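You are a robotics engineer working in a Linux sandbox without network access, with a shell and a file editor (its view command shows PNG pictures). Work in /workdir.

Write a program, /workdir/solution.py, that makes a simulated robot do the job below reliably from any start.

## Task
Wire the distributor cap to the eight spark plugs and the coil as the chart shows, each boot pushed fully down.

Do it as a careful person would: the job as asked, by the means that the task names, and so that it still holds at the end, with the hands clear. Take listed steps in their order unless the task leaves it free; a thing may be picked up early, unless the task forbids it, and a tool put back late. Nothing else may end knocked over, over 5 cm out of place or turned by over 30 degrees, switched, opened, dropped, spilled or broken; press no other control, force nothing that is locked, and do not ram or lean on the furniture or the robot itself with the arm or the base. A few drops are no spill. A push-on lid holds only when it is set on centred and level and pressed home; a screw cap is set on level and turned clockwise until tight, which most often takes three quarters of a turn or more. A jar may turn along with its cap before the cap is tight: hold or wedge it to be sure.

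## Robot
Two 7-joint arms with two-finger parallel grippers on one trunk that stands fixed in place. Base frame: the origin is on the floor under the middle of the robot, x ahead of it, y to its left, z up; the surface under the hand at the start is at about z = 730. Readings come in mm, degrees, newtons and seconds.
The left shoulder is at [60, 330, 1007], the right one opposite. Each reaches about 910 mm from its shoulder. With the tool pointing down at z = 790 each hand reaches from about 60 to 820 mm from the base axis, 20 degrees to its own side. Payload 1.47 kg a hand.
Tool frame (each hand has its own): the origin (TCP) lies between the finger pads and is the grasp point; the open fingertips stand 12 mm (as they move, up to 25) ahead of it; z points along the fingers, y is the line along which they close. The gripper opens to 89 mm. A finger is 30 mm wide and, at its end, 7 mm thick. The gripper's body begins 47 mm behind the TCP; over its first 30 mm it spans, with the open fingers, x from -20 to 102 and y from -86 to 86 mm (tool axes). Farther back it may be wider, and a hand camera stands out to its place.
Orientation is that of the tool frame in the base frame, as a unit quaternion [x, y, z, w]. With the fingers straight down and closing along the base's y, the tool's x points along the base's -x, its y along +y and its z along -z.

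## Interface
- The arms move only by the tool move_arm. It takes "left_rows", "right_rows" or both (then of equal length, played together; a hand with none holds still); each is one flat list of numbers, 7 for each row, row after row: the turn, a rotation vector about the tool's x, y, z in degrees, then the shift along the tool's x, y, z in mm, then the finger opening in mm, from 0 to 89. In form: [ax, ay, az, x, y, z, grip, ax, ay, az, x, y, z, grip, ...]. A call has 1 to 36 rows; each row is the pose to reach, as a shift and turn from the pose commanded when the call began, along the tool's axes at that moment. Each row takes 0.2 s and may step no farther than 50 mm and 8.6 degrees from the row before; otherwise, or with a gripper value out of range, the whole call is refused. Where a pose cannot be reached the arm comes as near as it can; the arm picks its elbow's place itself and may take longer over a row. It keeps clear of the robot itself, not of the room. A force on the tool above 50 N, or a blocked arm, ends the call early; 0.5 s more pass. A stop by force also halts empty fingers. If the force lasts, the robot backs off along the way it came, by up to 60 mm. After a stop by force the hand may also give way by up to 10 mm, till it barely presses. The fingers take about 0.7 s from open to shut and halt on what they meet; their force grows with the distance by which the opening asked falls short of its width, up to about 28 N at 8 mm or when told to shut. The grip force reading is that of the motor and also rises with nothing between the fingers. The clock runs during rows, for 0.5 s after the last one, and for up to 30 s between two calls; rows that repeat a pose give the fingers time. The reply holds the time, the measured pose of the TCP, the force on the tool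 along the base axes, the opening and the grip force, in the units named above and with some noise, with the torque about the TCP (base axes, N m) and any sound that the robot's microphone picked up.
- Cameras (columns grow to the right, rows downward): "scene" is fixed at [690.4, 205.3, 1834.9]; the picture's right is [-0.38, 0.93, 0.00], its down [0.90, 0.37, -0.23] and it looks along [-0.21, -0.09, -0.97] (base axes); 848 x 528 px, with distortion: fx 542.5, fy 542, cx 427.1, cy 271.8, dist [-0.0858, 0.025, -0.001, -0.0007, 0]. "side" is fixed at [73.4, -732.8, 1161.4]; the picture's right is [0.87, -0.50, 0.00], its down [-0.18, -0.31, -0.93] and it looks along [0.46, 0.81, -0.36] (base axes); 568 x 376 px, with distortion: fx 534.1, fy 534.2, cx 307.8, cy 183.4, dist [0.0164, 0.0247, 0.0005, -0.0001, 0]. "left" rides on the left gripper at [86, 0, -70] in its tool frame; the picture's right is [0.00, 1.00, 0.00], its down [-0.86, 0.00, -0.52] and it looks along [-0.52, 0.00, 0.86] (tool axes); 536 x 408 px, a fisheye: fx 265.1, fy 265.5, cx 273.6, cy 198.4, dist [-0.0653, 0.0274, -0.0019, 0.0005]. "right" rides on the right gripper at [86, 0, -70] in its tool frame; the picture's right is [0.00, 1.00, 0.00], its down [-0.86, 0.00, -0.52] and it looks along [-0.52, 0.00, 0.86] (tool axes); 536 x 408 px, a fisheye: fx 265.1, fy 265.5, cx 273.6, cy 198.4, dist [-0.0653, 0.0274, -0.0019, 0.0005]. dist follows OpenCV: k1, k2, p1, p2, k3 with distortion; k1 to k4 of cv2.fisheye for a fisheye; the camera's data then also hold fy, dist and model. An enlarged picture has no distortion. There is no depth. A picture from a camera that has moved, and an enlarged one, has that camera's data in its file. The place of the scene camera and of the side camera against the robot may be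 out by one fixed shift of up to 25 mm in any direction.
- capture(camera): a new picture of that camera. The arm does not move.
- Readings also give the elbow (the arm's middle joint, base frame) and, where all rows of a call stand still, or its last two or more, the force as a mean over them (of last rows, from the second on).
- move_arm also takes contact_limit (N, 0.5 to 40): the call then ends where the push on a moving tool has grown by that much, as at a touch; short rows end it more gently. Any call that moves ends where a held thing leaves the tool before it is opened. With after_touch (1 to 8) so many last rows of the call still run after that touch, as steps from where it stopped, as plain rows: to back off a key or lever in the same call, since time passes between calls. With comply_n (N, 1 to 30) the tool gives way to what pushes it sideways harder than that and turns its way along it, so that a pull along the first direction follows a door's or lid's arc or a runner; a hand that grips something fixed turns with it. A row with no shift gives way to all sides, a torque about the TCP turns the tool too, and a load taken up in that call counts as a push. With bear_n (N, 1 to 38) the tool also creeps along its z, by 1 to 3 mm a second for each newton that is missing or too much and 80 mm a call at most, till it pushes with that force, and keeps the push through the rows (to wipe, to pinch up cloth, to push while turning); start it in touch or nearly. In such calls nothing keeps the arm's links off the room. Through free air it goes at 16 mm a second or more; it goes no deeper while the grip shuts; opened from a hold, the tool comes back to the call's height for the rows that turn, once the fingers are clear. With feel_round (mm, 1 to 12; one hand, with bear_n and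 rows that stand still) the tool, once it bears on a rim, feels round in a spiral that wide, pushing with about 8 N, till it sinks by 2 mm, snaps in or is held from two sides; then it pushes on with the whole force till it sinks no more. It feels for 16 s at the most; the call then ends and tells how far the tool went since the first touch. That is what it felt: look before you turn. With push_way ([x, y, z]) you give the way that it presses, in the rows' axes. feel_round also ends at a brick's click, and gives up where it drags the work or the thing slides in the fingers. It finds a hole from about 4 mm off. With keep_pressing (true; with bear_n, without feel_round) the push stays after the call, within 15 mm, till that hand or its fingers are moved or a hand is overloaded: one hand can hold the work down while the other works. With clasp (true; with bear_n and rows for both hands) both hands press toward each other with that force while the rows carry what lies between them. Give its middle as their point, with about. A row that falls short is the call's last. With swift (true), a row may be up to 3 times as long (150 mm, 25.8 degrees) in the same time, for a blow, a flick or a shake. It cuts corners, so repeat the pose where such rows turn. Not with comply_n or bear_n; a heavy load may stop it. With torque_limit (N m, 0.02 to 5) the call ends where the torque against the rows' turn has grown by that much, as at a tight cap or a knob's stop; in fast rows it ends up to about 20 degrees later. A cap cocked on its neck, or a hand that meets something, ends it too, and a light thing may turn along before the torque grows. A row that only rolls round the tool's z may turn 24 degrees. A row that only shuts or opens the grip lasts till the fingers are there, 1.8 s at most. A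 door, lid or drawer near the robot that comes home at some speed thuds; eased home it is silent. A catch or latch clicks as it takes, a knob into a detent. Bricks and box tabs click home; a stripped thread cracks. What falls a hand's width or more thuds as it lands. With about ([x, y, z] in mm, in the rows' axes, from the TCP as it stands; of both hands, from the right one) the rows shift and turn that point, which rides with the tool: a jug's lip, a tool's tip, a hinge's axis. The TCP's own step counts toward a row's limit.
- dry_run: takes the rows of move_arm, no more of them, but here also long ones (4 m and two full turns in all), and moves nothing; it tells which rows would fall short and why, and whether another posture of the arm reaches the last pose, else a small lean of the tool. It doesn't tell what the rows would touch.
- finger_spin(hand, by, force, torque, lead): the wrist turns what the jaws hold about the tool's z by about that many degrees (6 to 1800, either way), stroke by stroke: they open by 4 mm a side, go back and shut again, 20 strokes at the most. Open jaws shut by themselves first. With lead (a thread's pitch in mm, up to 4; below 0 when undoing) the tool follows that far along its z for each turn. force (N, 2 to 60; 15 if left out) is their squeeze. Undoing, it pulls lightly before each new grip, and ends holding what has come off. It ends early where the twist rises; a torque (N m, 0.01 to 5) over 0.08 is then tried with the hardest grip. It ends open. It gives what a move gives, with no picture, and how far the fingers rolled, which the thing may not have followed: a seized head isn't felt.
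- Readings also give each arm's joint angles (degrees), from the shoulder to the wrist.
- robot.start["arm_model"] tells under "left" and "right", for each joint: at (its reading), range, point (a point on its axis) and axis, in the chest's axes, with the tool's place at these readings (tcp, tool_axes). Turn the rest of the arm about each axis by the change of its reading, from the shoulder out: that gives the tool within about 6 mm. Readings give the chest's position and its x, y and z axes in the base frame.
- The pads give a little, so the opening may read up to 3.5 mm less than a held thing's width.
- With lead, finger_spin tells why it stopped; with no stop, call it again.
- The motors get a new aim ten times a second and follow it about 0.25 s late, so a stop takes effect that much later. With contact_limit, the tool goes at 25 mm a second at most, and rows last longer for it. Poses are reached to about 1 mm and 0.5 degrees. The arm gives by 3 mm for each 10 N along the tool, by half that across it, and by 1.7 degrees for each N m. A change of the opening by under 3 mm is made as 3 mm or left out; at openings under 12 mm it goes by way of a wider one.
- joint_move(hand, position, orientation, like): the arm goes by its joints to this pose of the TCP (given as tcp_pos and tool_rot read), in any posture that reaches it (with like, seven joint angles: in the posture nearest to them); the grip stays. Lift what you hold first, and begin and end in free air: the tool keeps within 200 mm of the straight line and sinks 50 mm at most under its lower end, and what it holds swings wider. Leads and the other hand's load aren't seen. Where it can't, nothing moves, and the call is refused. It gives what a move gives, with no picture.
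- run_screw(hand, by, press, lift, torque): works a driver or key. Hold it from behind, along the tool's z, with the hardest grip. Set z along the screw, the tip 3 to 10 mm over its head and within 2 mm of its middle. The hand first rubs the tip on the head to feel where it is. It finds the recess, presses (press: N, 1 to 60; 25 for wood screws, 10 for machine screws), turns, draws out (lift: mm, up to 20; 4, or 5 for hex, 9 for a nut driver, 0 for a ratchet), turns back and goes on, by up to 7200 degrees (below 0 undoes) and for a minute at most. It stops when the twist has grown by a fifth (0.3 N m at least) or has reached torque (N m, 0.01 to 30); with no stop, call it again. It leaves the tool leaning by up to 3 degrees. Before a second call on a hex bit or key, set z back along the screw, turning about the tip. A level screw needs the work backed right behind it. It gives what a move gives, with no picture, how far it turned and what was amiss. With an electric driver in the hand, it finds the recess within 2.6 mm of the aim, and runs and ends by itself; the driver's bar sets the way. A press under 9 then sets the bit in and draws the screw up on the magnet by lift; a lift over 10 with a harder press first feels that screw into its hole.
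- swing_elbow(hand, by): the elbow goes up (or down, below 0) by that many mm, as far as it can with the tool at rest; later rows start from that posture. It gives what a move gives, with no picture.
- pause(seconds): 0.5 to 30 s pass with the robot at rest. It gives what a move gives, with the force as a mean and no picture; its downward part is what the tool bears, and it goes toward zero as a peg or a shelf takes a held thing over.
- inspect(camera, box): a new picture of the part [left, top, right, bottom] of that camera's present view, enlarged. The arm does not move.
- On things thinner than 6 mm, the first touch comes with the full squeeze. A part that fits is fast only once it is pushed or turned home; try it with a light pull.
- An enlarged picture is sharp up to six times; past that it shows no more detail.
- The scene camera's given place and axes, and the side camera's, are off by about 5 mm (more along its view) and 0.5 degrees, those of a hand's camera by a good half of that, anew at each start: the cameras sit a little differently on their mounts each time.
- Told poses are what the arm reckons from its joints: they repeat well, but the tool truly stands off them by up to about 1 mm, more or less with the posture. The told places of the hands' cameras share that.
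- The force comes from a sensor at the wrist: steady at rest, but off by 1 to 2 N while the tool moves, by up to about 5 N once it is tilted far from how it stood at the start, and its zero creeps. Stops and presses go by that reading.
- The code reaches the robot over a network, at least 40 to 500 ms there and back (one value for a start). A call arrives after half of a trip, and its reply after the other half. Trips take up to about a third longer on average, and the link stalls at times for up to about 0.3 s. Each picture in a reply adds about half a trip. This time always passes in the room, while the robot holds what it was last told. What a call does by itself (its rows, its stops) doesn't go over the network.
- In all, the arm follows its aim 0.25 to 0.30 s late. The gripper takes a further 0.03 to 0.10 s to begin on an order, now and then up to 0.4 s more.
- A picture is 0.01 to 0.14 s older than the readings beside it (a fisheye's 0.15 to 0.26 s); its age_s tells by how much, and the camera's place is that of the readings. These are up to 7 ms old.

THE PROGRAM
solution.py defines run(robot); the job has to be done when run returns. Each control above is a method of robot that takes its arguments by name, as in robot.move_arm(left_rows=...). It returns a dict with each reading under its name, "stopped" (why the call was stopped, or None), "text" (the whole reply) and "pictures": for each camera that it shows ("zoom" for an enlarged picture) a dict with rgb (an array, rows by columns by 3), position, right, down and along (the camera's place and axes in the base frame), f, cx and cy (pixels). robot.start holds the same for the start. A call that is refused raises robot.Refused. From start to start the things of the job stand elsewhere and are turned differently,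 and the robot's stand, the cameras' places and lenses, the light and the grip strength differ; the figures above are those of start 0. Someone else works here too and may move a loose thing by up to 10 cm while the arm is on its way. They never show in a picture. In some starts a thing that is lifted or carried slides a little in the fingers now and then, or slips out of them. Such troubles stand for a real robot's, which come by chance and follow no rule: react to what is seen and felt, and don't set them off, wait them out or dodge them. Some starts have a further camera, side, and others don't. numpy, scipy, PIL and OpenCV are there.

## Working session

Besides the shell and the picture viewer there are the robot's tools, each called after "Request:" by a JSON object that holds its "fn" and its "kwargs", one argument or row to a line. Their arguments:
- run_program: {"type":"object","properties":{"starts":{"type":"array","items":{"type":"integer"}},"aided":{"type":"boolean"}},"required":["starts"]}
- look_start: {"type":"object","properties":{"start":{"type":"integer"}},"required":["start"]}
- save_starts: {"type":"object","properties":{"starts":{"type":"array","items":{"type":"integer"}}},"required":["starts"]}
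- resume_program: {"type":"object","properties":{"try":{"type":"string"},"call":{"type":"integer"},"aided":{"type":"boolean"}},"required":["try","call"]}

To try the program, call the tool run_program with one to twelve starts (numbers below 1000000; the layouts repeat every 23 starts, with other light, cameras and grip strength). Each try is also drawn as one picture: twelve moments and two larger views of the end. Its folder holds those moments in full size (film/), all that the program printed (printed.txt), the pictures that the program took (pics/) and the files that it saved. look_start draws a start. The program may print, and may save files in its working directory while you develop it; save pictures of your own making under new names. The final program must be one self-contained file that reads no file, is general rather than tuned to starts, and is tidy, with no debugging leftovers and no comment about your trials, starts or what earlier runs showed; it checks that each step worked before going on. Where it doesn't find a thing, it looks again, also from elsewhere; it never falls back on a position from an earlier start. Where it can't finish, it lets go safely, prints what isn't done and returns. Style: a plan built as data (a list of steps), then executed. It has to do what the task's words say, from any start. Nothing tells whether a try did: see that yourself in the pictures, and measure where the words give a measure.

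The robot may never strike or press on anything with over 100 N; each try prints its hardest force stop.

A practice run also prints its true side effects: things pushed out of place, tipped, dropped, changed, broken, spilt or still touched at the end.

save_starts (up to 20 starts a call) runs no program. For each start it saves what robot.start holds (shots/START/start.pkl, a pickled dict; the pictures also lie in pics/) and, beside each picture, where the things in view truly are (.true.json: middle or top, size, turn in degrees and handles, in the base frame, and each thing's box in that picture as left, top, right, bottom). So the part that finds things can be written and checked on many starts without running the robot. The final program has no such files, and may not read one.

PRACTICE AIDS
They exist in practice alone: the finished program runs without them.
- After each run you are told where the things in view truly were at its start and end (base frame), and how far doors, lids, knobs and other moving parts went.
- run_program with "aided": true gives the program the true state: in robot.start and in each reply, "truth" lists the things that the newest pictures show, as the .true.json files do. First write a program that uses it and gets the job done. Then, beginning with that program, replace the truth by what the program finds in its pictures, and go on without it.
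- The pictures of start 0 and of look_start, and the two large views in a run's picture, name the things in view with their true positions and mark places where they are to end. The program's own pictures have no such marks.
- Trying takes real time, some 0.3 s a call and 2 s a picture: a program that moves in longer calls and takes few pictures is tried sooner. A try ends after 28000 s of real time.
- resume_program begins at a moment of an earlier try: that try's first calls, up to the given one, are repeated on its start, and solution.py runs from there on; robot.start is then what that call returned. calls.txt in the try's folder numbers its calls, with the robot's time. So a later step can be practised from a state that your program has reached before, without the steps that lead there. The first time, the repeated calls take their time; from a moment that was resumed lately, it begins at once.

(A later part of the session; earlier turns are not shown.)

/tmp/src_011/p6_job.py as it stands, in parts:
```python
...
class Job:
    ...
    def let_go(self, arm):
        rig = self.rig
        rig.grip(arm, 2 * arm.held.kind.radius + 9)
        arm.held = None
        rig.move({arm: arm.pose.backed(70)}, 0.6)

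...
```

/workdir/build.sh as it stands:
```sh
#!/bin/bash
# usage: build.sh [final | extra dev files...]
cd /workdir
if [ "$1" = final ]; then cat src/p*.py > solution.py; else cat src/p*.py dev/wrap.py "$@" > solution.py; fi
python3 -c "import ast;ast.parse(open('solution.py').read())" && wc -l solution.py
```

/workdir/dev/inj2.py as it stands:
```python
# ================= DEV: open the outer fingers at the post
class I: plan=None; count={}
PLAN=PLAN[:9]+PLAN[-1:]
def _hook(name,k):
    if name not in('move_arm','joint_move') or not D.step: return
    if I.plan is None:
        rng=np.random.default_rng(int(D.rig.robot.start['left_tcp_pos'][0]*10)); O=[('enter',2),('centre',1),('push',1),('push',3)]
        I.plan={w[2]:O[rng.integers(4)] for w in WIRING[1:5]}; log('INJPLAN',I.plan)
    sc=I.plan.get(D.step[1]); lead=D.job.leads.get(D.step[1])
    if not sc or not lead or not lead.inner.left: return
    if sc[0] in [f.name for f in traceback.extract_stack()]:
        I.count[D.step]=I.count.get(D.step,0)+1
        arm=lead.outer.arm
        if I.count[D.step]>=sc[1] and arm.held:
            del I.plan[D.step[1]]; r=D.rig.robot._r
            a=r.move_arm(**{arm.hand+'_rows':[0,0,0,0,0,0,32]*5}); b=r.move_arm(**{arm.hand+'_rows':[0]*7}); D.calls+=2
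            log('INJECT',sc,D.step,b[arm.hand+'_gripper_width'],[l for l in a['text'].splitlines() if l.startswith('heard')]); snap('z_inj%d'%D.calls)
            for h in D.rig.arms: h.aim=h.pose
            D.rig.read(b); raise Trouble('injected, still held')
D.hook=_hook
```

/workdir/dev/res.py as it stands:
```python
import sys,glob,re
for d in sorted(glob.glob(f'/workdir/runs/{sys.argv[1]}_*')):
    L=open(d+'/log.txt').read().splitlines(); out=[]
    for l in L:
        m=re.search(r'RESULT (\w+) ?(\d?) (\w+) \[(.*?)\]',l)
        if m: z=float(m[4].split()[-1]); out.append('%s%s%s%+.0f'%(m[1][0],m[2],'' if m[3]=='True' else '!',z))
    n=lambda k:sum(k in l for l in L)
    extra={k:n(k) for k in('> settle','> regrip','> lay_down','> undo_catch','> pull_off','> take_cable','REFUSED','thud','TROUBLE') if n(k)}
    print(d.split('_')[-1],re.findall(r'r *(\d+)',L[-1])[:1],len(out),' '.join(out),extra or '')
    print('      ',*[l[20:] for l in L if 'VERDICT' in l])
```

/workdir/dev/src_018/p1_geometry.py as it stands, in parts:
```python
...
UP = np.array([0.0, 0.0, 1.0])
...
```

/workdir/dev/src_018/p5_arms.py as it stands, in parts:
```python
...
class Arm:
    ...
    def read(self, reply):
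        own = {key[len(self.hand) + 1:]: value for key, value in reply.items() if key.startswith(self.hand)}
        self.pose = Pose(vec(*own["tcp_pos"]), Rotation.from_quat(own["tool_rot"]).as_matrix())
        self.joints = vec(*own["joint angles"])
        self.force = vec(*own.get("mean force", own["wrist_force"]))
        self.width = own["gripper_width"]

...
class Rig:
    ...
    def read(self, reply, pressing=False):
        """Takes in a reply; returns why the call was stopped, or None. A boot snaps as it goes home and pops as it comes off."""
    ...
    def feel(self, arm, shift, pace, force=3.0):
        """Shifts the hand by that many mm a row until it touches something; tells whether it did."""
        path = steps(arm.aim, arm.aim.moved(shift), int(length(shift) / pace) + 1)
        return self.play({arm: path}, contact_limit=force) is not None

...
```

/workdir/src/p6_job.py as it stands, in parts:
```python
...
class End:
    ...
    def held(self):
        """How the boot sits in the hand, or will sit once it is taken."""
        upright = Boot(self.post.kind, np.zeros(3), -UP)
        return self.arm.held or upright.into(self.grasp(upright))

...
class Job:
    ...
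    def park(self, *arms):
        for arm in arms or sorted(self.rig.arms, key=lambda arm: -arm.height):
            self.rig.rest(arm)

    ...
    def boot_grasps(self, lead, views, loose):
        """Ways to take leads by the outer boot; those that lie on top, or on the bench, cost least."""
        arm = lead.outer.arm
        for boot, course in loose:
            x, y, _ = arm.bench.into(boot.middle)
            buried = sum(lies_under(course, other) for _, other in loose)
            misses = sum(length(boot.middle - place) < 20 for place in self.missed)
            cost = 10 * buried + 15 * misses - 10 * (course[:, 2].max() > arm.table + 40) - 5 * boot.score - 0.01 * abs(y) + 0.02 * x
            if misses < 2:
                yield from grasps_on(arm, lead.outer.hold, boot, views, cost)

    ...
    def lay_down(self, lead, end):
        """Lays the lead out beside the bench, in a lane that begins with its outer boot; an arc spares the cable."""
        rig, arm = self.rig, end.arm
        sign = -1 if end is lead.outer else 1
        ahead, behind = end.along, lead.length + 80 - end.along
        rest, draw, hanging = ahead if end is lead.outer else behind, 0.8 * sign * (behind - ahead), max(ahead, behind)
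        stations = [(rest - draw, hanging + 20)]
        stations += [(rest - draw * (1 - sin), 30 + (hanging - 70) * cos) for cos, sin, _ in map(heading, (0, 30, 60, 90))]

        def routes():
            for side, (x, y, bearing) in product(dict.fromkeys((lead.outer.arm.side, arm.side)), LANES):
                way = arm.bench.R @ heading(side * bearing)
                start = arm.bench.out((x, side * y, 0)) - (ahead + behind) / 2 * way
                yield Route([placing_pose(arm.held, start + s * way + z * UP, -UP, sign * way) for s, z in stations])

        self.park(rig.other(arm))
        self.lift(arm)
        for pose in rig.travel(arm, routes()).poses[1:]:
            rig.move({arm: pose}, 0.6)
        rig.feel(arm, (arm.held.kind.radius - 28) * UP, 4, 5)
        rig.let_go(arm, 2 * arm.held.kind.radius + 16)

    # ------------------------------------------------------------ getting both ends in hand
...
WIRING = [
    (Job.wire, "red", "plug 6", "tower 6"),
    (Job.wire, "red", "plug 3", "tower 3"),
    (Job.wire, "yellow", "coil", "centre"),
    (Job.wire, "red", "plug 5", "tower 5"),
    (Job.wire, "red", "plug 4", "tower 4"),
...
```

View /workdir/v/a.png

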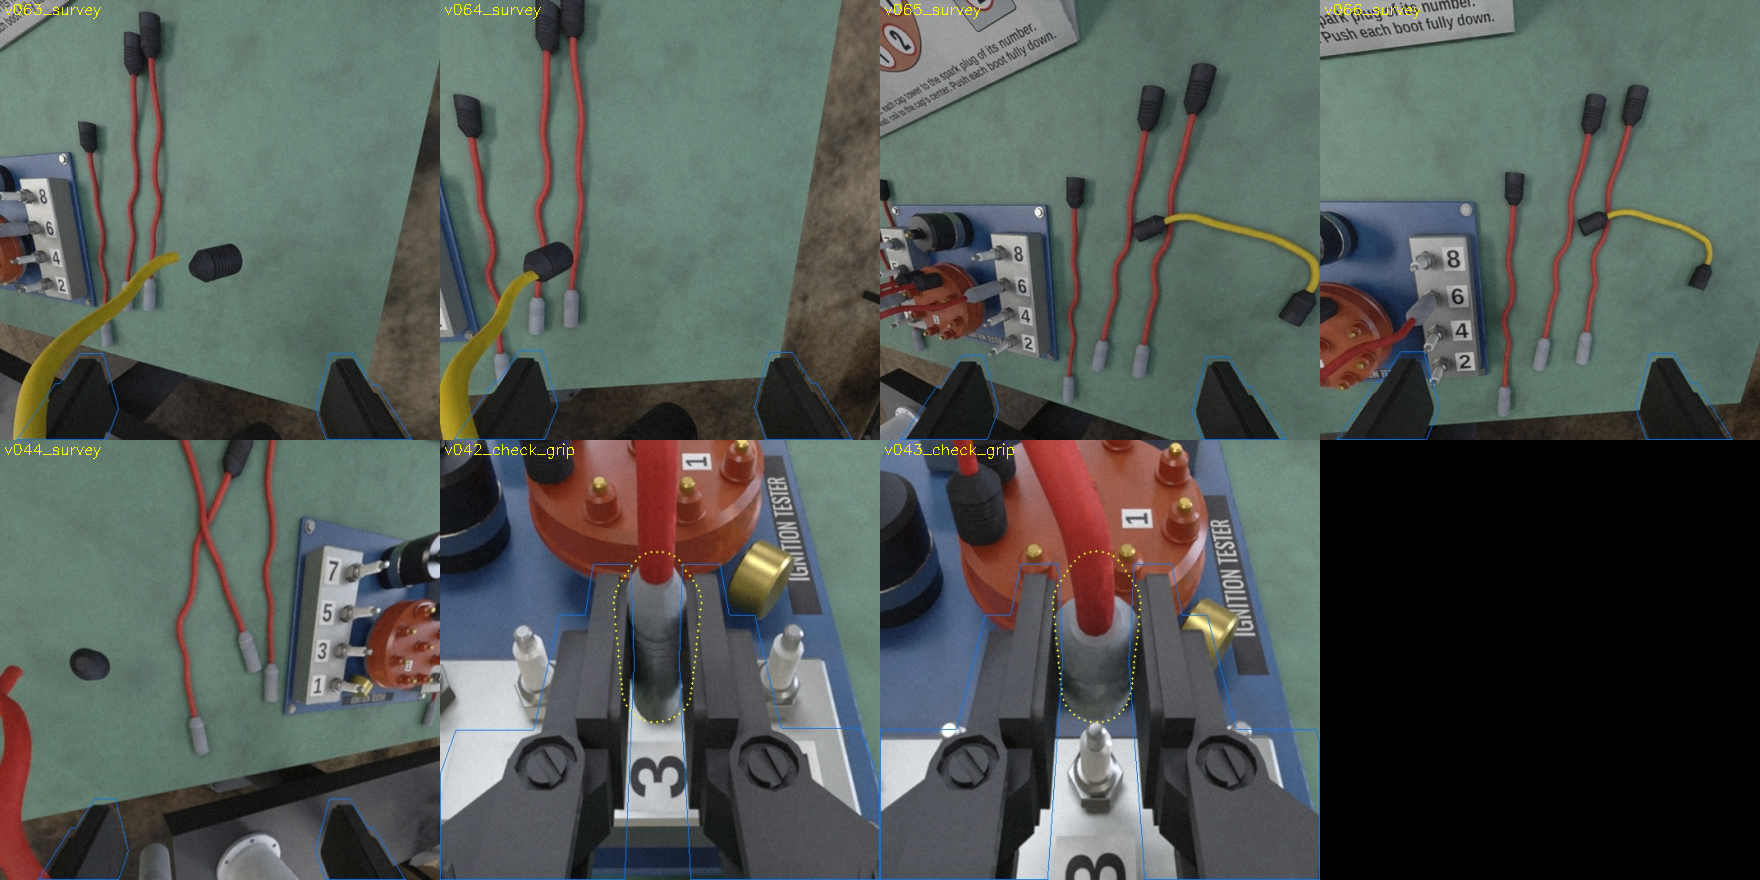

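```bash
cd /workdir && python3 - <<'E'
def sub(f,a,b):
    s=open(f).read(); assert s.count(a)==1,(f,a,s.count(a)); open(f,'w').write(s.replace(a,b))
sub('src/p6_job.py','''        rig.feel(arm, (arm.held.kind.radius - 28) * UP, 4, 5)
        rig.let_go(arm, 2 * arm.held.kind.radius + 16)
''','''        rig.feel(arm, (arm.held.kind.radius - 28) * UP, 4, 5)
        rig.let_go(arm, 60)
''')
sub('src/p6_job.py','''        arm = lead.outer.arm
        self.park()
        for spot in [FIRST''','''        arm = lead.outer.arm
        self.park()
        for spot in [FIRST''')
sub('dev/inj2.py',"[0,0,0,0,0,0,32]*5})","[0,0,0,0,0,0,32]*3+[0,0,0,0,0,-15,32,0,0,0,0,0,-30,32]})")
sub('dev/inj2.py',"for w in WIRING[1:5]","for w in WIRING[:4]")
sub('dev/inj2.py',"PLAN[:9]","PLAN[:8]")
E
./build.sh dev/inj2.py; for f in runs/01[56]_*/log.txt; do grep -hE "> (lay_down|undo_catch|pull_off|take_cable)" $f | sed 's/.*> //;s/ .*//' ; done | sort | uniq -c
```

```text
1968 solution.py
     12 lay_down
      1 pull_off
     12 take_cable
      2 undo_catch
```

Request:
{"fn": "run_program", "kwargs": {
  "starts": [76,91,95,97],
  "aided": true
}}

```text
start 76: the program ran to its end; ended at 1354 s after 925 calls; force stops 0; side effects: none; picture: runs/020_start76/film.png
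truly, at the start (base frame, mm): red plug lead middle [451.0, 309.0, 735.0]; long grey boot middle [297.0, 271.0, 739.0], turned -76.0 degrees; short black boot middle [597.0, 345.0, 741.0], turned -76.0 degrees; red plug lead middle [500.0, -107.0, 735.0]; long grey boot middle [344.0, -135.0, 739.0], turned -80.0 degrees; short black boot middle [648.0, -81.0, 741.0], turned -80.0 degrees; red plug lead middle [512.0, 409.0, 735.0]; long grey boot middle [357.0, 374.0, 739.0], turned -77.0 degrees; short black boot middle [658.0, 444.0, 741.0], turned -74.0 degrees; red plug lead middle [525.0, -157.0, 735.0]; long grey boot middle [367.0, -177.0, 739.0], turned -83.0 degrees; short black boot middle [674.0, -138.0, 741.0], turned -83.0 degrees; red plug lead middle [422.0, 416.0, 735.0]; long grey boot middle [270.0, 370.0, 739.0], turned -76.0 degrees; short black boot middle [566.0, 459.0, 741.0], turned -74.0 degrees; red plug lead middle [601.0, -225.0, 735.0]
truly, at the end (base frame, mm): red plug lead middle [484.0, 148.0, 898.0]; long grey boot middle [481.0, 227.0, 819.0], turned -174.0 degrees; short black boot middle [483.0, 65.0, 829.0], turned -166.0 degrees; red plug lead middle [500.0, -107.0, 735.0]; long grey boot middle [344.0, -134.0, 739.0], turned -80.0 degrees; short black boot middle [649.0, -81.0, 742.0], turned -80.0 degrees; red plug lead middle [514.0, 401.0, 735.0]; long grey boot middle [359.0, 373.0, 740.0], turned -88.0 degrees; short black boot middle [658.0, 444.0, 742.0], turned -73.0 degrees; red plug lead middle [447.0, -370.0, 739.0]; long grey boot middle [338.0, -310.0, 740.0], turned -1.0 degrees; short black boot middle [580.0, -333.0, 742.0], turned 140.0 degrees; red plug lead middle [378.0, 503.0, 739.0]; long grey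 boot middle [420.0, 632.0, 740.0], turned 4.0 degrees; short black boot middle [428.0, 399.0, 742.0], turned -123.0 degrees; red plug lead middle [601.0, -225.0, 735.0]
fit: injected, still held
fit: the tip of plug 6 is not felt in the boot
pick: the right fingers met something on their way
fit: the lead has slipped in the left hand
fit: the lead has slipped in the right hand
fit: the tip of coil is not felt in the boot
fit: the boot does not snap home on coil
undo_catch: the left arm did not arrive: it fell short
undo_catch: the left arm did not arrive: it fell short
undo_catch: the lead has slipped in the left hand
fit: the lead has slipped in the left hand
fit: the tip of plug 5 is not felt in the boot
fit: the tip of plug 5 is not felt in the boot
Not done: tower 4 to plug 4, tower 7 to plug 7, tower 8 to plug 8, tower 1 to plug 1, tower 2 to plug 2

start 91: the program ran to its end; ended at 1261 s after 822 calls; force stops 0; side effects: none; picture: runs/020_start91/film.png
truly, at the start (base frame, mm): red plug lead middle [533.0, 256.0, 735.0]; long grey boot middle [375.0, 242.0, 739.0], turned -85.0 degrees; short black boot middle [683.0, 269.0, 741.0], turned -85.0 degrees; red plug lead middle [577.0, -139.0, 735.0]; long grey boot middle [419.0, -148.0, 739.0], turned -87.0 degrees; short black boot middle [727.0, -131.0, 741.0], turned -87.0 degrees; red plug lead middle [579.0, 324.0, 735.0]; long grey boot middle [423.0, 295.0, 739.0], turned -79.0 degrees; short black boot middle [727.0, 352.0, 741.0], turned -79.0 degrees; red plug lead middle [666.0, -203.0, 735.0]; long grey boot middle [507.0, -196.0, 739.0], turned -93.0 degrees; short black boot middle [816.0, -210.0, 741.0], turned -93.0 degrees; red plug lead middle [582.0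, 438.0, 735.0]; long grey boot middle [442.0, 364.0, 739.0], turned -62.0 degrees; short black boot middle [713.0, 512.0, 741.0], turned -59.0 degrees; red plug lead middle [682.0, -257.0, 735.0]
truly, at the end (base frame, mm): red plug lead middle [482.0, 448.0, 740.0]; long grey boot middle [500.0, 593.0, 755.0], turned -55.0 degrees; short black boot middle [525.0, 321.0, 742.0], turned -145.0 degrees; red plug lead middle [577.0, -139.0, 735.0]; long grey boot middle [419.0, -148.0, 739.0], turned -87.0 degrees; short black boot middle [727.0, -131.0, 741.0], turned -87.0 degrees; red plug lead middle [564.0, 100.0, 898.0]; long grey boot middle [559.0, 183.0, 819.0], turned -172.0 degrees; short black boot middle [561.0, 21.0, 829.0], turned -168.0 degrees; red plug lead middle [666.0, -203.0, 735.0]; long grey boot middle [507.0, -196.0, 739.0], turned -93.0 degrees; short black boot middle [816.0, -210.0, 741.0], turned -93.0 degrees; red plug lead middle [543.0, 130.0, 905.0]; long grey boot middle [514.0, 177.0, 819.0], turned -173.0 degrees; short black boot middle [578.0, 88.0, 829.0], turned 176.0 degrees; red plug lead middle [682.0, -256.0, 735.0]
fit: the lead has slipped in the right hand
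fit: the lead has slipped in the left hand
fit: the tip of plug 3 is not felt in the boot
fit: the tip of plug 3 is not felt in the boot
fit: the lead has slipped in the right hand
fit: the lead has slipped in the left hand
fit: the tip of plug 5 is not felt in the boot
fit: the tip of plug 5 is not felt in the boot
Not done: tower 4 to plug 4, tower 7 to plug 7, tower 8 to plug 8, tower 1 to plug 1, tower 2 to plug 2

start 95: the program ran to its end; ended at 1260 s after 772 calls; force stops 0; side effects: none; picture: runs/020_start95/film.png
truly, at the start (base frame, mm): red plug lead middle [609.0, 108.0, 739.0]; long grey boot middle [470.0, 165.0, 739.0], turned -98.0 degrees; short black boot middle [698.0, -4.0, 742.0], turned -155.0 degrees; red plug lead middle [485.0, -261.0, 735.0]; long grey boot middle [327.0, -248.0, 739.0], turned -95.0 degrees; short black boot middle [635.0, -274.0, 741.0], turned -95.0 degrees; red plug lead middle [607.0, 197.0, 735.0]; long grey boot middle [454.0, 238.0, 739.0], turned -105.0 degrees; short black boot middle [753.0, 158.0, 741.0], turned -105.0 degrees; red plug lead middle [576.0, -370.0, 735.0]; long grey boot middle [420.0, -340.0, 739.0], turned -101.0 degrees; short black boot middle [723.0, -399.0, 741.0], turned -101.0 degrees; red plug lead middle [616.0, 248.0, 735.0]; long grey boot middle [462.0, 283.0, 739.0], turned -103.0 degrees; short black boot middle [763.0, 215.0, 741.0], turned -103.0 degrees; red plug lead middle [495.0, -399.0, 735.0]
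truly, at the end (base frame, mm): red plug lead middle [609.0, 108.0, 739.0]; long grey boot middle [469.0, 165.0, 740.0], turned -99.0 degrees; short black boot middle [698.0, -4.0, 742.0], turned -155.0 degrees; red plug lead middle [485.0, -261.0, 735.0]; long grey boot middle [327.0, -248.0, 739.0], turned -95.0 degrees; short black boot middle [635.0, -274.0, 741.0], turned -95.0 degrees; red plug lead middle [549.0, -28.0, 898.0]; long grey boot middle [577.0, 44.0, 819.0], turned 164.0 degrees; short black boot middle [516.0, -107.0, 829.0], turned 171.0 degrees; red plug lead middle [576.0, -370.0, 735.0]; long grey boot middle [420.0, -340.0, 739.0], turned -100.0 degrees; short black boot middle [723.0, -399.0, 742.0], turned -101.0 degrees; red plug lead middle [597.0, 329.0, 739.0]; long grey boot middle [676.0, 440.0, 740.0], turned -12.0 degrees; short black boot middle [607.0, 209.0, 742.0], turned -152.0 degrees; red plug lead middle [536.0, -130.0, 906.0]
fit: injected, still held
fit: the boot does not go over the tip of plug 6
fit: the lead has slipped in the left hand
fit: the lead has slipped in the right hand
fit: the lead has slipped in the left hand
fit: the tip of plug 5 is not felt in the boot
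fit: the tip of plug 5 is not felt in the boot
Not done: tower 4 to plug 4, tower 7 to plug 7, tower 8 to plug 8, tower 1 to plug 1, tower 2 to plug 2

start 97: the program ran to its end; ended at 1356 s after 821 calls; force stops 0; side effects: none; picture: runs/020_start97/film.png
truly, at the start (base frame, mm): red plug lead middle [540.0, 365.0, 735.0]; long grey boot middle [383.0, 343.0, 739.0], turned -82.0 degrees; short black boot middle [689.0, 385.0, 741.0], turned -82.0 degrees; red plug lead middle [593.0, -33.0, 735.0]; long grey boot middle [435.0, -21.0, 739.0], turned -94.0 degrees; short black boot middle [743.0, -45.0, 741.0], turned -94.0 degrees; red plug lead middle [482.0, 416.0, 735.0]; long grey boot middle [324.0, 408.0, 739.0], turned -87.0 degrees; short black boot middle [633.0, 424.0, 741.0], turned -87.0 degrees; red plug lead middle [612.0, -111.0, 735.0]; long grey boot middle [455.0, -89.0, 739.0], turned -96.0 degrees; short black boot middle [758.0, -146.0, 741.0], turned -108.0 degrees; red plug lead middle [568.0, 510.0, 735.0]; long grey boot middle [410.0, 493.0, 739.0], turned -84.0 degrees; short black boot middle [717.0, 527.0, 741.0], turned -84.0 degrees; red plug lead middle [567.0, -138.0, 735.0]
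truly, at the end (base frame, mm): red plug lead middle [540.0, 365.0, 735.0]; long grey boot middle [383.0, 343.0, 740.0], turned -82.0 degrees; short black boot middle [689.0, 385.0, 742.0], turned -82.0 degrees; red plug lead middle [593.0, -33.0, 735.0]; long grey boot middle [435.0, -21.0, 739.0], turned -94.0 degrees; short black boot middle [743.0, -45.0, 742.0], turned -94.0 degrees; red plug lead middle [529.0, 469.0, 738.0]; long grey boot middle [461.0, 539.0, 741.0], turned 49.0 degrees; short black boot middle [621.0, 541.0, 742.0], turned 124.0 degrees; red plug lead middle [603.0, -104.0, 735.0]; long grey boot middle [446.0, -85.0, 739.0], turned -93.0 degrees; short black boot middle [748.0, -142.0, 742.0], turned -109.0 degrees; red plug lead middle [515.0, 204.0, 895.0]; long grey boot middle [518.0, 284.0, 819.0], turned 0.0 degrees; short black boot middle [505.0, 122.0, 829.0], turned 16.0 degrees; red plug lead middle [561.0, -131.0, 735.0]
fit: injected, still held
fit: the lead has slipped in the right hand
fit: the lead has slipped in the left hand
retake: the left fingers closed to 3 mm
fit: the lead has slipped in the right hand
pull_off: the lead has slipped in the left hand
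pick: the lead is caught on something
pick: the right arm finds no free way
fit: the lead has slipped in the left hand
fit: the tip of plug 5 is not felt in the boot
fit: the tip of plug 5 is not felt in the boot
Not done: tower 4 to plug 4, tower 7 to plug 7, tower 8 to plug 8, tower 1 to plug 1, tower 2 to plug 2
```

```bash
cd /workdir && python3 dev/res.py 020 | cut -c1-200; for s in 76 91 95 97; do echo == $s; grep -A14 "> retake" runs/020_start$s/log.txt | grep -E "retake|TRUTH" | cut -c15-110; done; grep -E "INJECT|TROUBLE in (fit|pick|catch|lay_down|undo_catch|pull_off|leave|retreat|set_down|retake) |heard|> (lay_down|undo_catch|pull_off|take_cable|wire|set_down|retake)" runs/020_start97/log.txt | sed -n '/yellow coil/,/plug 5 tower/p' | sed 's/q\[.*\] F/F/' | cut -c15-130
```

```text
start76 ['3953'] 12 t6-0 t6+0 p6-0 t3+1 t3-0 p3+2 c+1 c+2 c-0 t5+1 t5-0 p5+2 {'> settle': 1, '> regrip': 4, '> lay_down': 3, '> undo_catch': 5, '> pull_off': 4, 'thud': 1, 'TROUBLE': 24}
       VERDICT 2 t5-0 p5+1
start91 ['3488'] 12 t6-0 t6-0 p6+2 t3-0 t3+1 p3+1 c+0 c-1 c-3 t5+0 t5+0 p5+1 {'> regrip': 1, '> lay_down': 2, '> undo_catch': 2, '> pull_off': 4, 'TROUBLE': 16}
       VERDICT 4 t3-0 p3+1 t5-0 p5+1
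start95 ['3377'] 12 t6+1 t6+1 p6+0 t3+0 t3+0 p3+0 c+0 c-0 c+1 t5+0 t5+0 p5+0 {'> regrip': 2, '> lay_down': 2, '> undo_catch': 2, '> pull_off': 4, 'TROUBLE': 16}
       VERDICT 2 t5-0 p5+1
start97 ['3541'] 12 t6+0 t6-0 p6+2 t3+1 t3-1 p3+3 c+2 c+1 c+0 t5+1 t5+1 p5+1 {'> regrip': 1, '> lay_down': 2, '> undo_catch': 1, '> pull_off': 4, '> take_cable': 2, 'thud': 1, 'TROUBLE': 25}
       VERDICT 2 t5+0 p5+1
== 76
c 459 > retake coil
c 747 > retake plug 5
c 753     TRUTH held left mid [-3.21  0.   20.03] true [-8.89  0.19  5.07]
== 91
c 251 > retake plug 3
c 641 > retake plug 5
c 647     TRUTH held left mid [-2.95 -0.   20.23] true [-10.12   0.26  10.59]
== 95
c 581 > retake plug 5
c 587     TRUTH held left mid [-3.42  0.   19.98] true [-11.99  -0.47   6.74]
== 97
c 240 > retake plug 3
c 246 TROUBLE in retake the left fingers closed to 3 mm
c 636 > retake plug 5
c 642     TRUTH held left mid [-3.5   0.   19.77] true [-11.02   0.46   8.73]
c 316 > wire yellow coil centre
c 366   move_arm l p[467 165 846] F[-2  2 17] w22.8 n1  heard: snap
c 376 INJECT ('enter', 2) ('yellow', 'coil', 'centre') 5.6 []
c 378 TROUBLE in fit the lead has slipped in the right hand
c 380 > pull_off centre
c 384   move_arm l p[468 166 898] F[-1  2  0] w0.0 n10 stopped in row 10 (left hand): the held thing left the tool; 
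c 384 TROUBLE in pull_off the lead has slipped in the left hand
c 416 > take_cable
c 426 TROUBLE in pick the lead is caught on something
c 458 > take_cable
c 463 > lay_down coil
c 484 TROUBLE in pick the right arm finds no free way
c 534   move_arm l p[468 165 846] F[-2  2 16] w22.8 n1  heard: snap
c 556   move_arm r p[594 156 844] F[ 2  2 11] w22.8 n1  heard: snap
c 563 > wire red plug 5 tower 5
```

```bash
cd /workdir && cat build.sh; ./build.sh final; sed -n 1,92p solution.py; sed -n 74,157p src/p4_bench.py; python3 -m pyflakes solution.py 2>&1 | head; awk 'length>140' solution.py | wc -l
```

```text
#!/bin/bash
# usage: build.sh [final | extra dev files...]
cd /workdir
if [ "$1" = final ]; then cat src/p*.py > solution.py; else cat src/p*.py dev/wrap.py "$@" > solution.py; fi
python3 -c "import ast;ast.parse(open('solution.py').read())" && wc -l solution.py
1817 solution.py
"""Wires a V8 distributor cap to its eight spark plugs and the coil, with two arms."""
from dataclasses import dataclass, field
from functools import cached_property
from itertools import islice, product

import cv2
import numpy as np
from scipy.optimize import least_squares
from scipy.spatial.distance import cdist
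from scipy.spatial.transform import Rotation

# ---------------------------------------------------------------- geometry (mm, degrees)

UP = np.array([0.0, 0.0, 1.0])
FINGERS_DOWN = np.diag([-1.0, 1.0, -1.0])


class Trouble(Exception):
    """A step did not work; the message says what was seen or felt."""


def vec(*values):
    return np.array(values, float)


def unit(v):
    return v / np.maximum(np.linalg.norm(v, axis=-1, keepdims=True), 1e-9)


def length(v):
    return np.linalg.norm(v, axis=-1)


def square_to(v, axis):
    """The unit part of v that is square to axis."""
    return unit(v - axis * np.sum(v * axis, axis=-1, keepdims=True))


def angle_between(a, b):
    return float(np.degrees(np.arccos(np.clip(unit(a) @ unit(b), -1, 1))))


def turn(axis, degrees):
    return Rotation.from_rotvec(np.asarray(axis, float) * degrees, degrees=True).as_matrix()


def turn_vector(matrix):
    return Rotation.from_matrix(matrix).as_rotvec(degrees=True)


def heading(degrees):
    return vec(np.cos(np.radians(degrees)), np.sin(np.radians(degrees)), 0)


def attitude(yaw, tilt):
    """Fingers down, tipped away from the camera's side by tilt; at yaw 0 the camera is on the robot's side."""
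    return turn(UP, yaw) @ turn((0, 1, 0), -tilt) @ FINGERS_DOWN


@dataclass
class Pose:
    p: np.ndarray
    R: np.ndarray

    def out(self, local):
        return np.asarray(local, float) @ self.R.T + self.p

    def into(self, points):
        return (np.asarray(points, float) - self.p) @ self.R

    def then(self, other):
        return Pose(self.out(other.p), self.R @ other.R)

    def inverse(self):
        return Pose(-self.p @ self.R, self.R.T)

    def moved(self, shift):
        return Pose(self.p + shift, self.R)

    def backed(self, distance):
        return self.moved(-distance * self.R[:, 2])

    def toward(self, other, share):
        return Pose(self.p + share * (other.p - self.p), self.R @ turn(turn_vector(self.R.T @ other.R), share))

    def gap(self, other):
        return float(length(other.p - self.p)), float(length(turn_vector(self.R.T @ other.R)))


# ---------------------------------------------------------------- pictures

TABLE_TINT = vec(0.80, 1.0, 0.90)
def lying_places(places):
    """Of these places, those where a boot may lie beside the bench and those where it may lie on it."""
    x, y, z = places.T
    on_plate = (abs(x - 30) < 115) & (abs(y) < 165)
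    near = (abs(x - 30) < 180) & (abs(y) < 230)
    inside = (abs(x - 17) < 92) & (abs(abs(y) - 129) < 30) & (z < 48) | (np.hypot(x, y) < CAP_RADIUS) & (z < CAP_TOP)
    beside = ~on_plate & (z < 36)
    return places[beside], places[near & ~beside & ~inside]


def boot_shape(boot):
    r = boot.kind.radius
    return rod(boot.point(r / 2), boot.point(boot.kind.length - r), r, 5)


def arch_shape(one, other, cable_length):
    """A fitted lead's cable, taken as half an ellipse between the necks of its boots."""
    start, end = (post.at(post.seat + post.kind.length) for post in (one, other))
    half = length(end - start) / 2
    rise = np.sqrt(max(2 * (cable_length / np.pi) ** 2 - half ** 2, 900))
    return balls([start + (end - start) * (1 - cos) / 2 + rise * sin * UP for cos, sin, _ in map(heading, range(0, 181, 5))], 4.0)


def brass_misses(view, spots, bench, camera=None):
    """For each brass terminal, the nearest spot seen and how far off it is in mm."""
    gaps = length(view.pixels(bench.out(BRASS), camera)[:, None] - spots) / view.scale(bench.out(BRASS[8]))
    return spots[gaps.argmin(1)], gaps.min(1)


def rough_bench(view, target):
    """The bench's frame from one picture of the brass terminals, which lie as high as the target, or None."""
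    spots = brass_spots(view, view.scale(target))
    if len(spots) < 8:
        return None
    rays = view.rays(spots)
    tips = view.pose.p + rays * ((target[2] - view.pose.p[2]) / rays[:, 2:])
    guesses = [Pose(tip - BRASS_HEIGHT * UP, turn(UP, yaw)) for tip in tips for yaw in range(-180, 180, 2)]
    costs = [np.minimum(brass_misses(view, spots, guess)[1], 8).sum() for guess in guesses]
    best = guesses[np.argmin(costs)]
    misses = brass_misses(view, spots, best)[1]
    return best if misses[-1] < 6 and np.sum(misses < 5) >= 8 else None


def adjust_bench(views, rough):
    """The bench's frame and the error of the camera's mount, from pictures of the terminals from all round.

    Each picture's own place is allowed a small error too.
    """
    spots = [brass_spots(view, view.scale(rough.out(BRASS[8]))) for view in views]
    seen = [(view, found) for view, found in zip(views, spots) if len(found)]
    spreads = np.repeat([np.inf, 3, 0.3, 0.6], [4, 3, 3, 3 * len(seen)])

    def unpack(x):
        error = Pose(x[4:7], turn(x[7:10], 1))
        cameras = [view.pose.then(error).moved(shift) for (view, _), shift in zip(seen, x[10:].reshape(-1, 3))]
        return Pose(rough.p + x[:3], rough.R @ turn(UP, x[3])), error, cameras

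    def misses(x, matches):
        bench, _, cameras = unpack(x)
        gaps = [(view.pixels(bench.out(BRASS), camera) - near)[ok] / view.scale(bench.out(BRASS[8]))
                for (view, _), camera, (near, ok) in zip(seen, cameras, matches)]
        return np.concatenate([np.vstack(gaps).ravel() / 0.15, x / spreads])

    x = np.zeros(len(spreads))
    for gate in (16, 8, 3, 1.5):
        bench, _, cameras = unpack(x)
        nearest = [brass_misses(view, found, bench, camera) for (view, found), camera in zip(seen, cameras)]
        matches = [(near, gaps < gate) for near, gaps in nearest]
        if sum(ok.sum() >= 6 for _, ok in matches) < 4:
            raise Trouble("the brass terminals do not show clearly enough")
        x = least_squares(misses, x, loss="soft_l1", x_scale="jac", args=(matches,)).x
    return unpack(x)[:2]


def first_tower(view, bench):
    """The bearing of the tower that the white label on the cap marks as number 1."""
    bearings = 22.5 + 45 * np.arange(8)
    patch = grid(np.arange(-5, 6.0), np.arange(-5, 6.0), [CAP_TOP]).reshape(-1, 3)
    r, g, b = view.logs()
    white = above(b - r, -0.1, 0.05)
    shares = [view.at(white, bench.out(patch + 27 * heading(bearing))).mean() for bearing in bearings]
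    if max(shares) < 0.5:
        raise Trouble("the label of tower 1 does not show")
    return bearings[np.argmax(shares)]
python3.13: No module named pyflakes
0
```

```bash
cd /workdir && cp solution.py /tmp/sol_before.py && ./build.sh final && cmp solution.py /tmp/sol_before.py && wc -l solution.py && python -c "import ast;ast.parse(open('solution.py').read())" && grep -n "truth\|open(" solution.py | head; ls runs | tail -5
```

```text
1817 solution.py
1817 solution.py
019_start96
020_start76
020_start91
020_start95
020_start97
```

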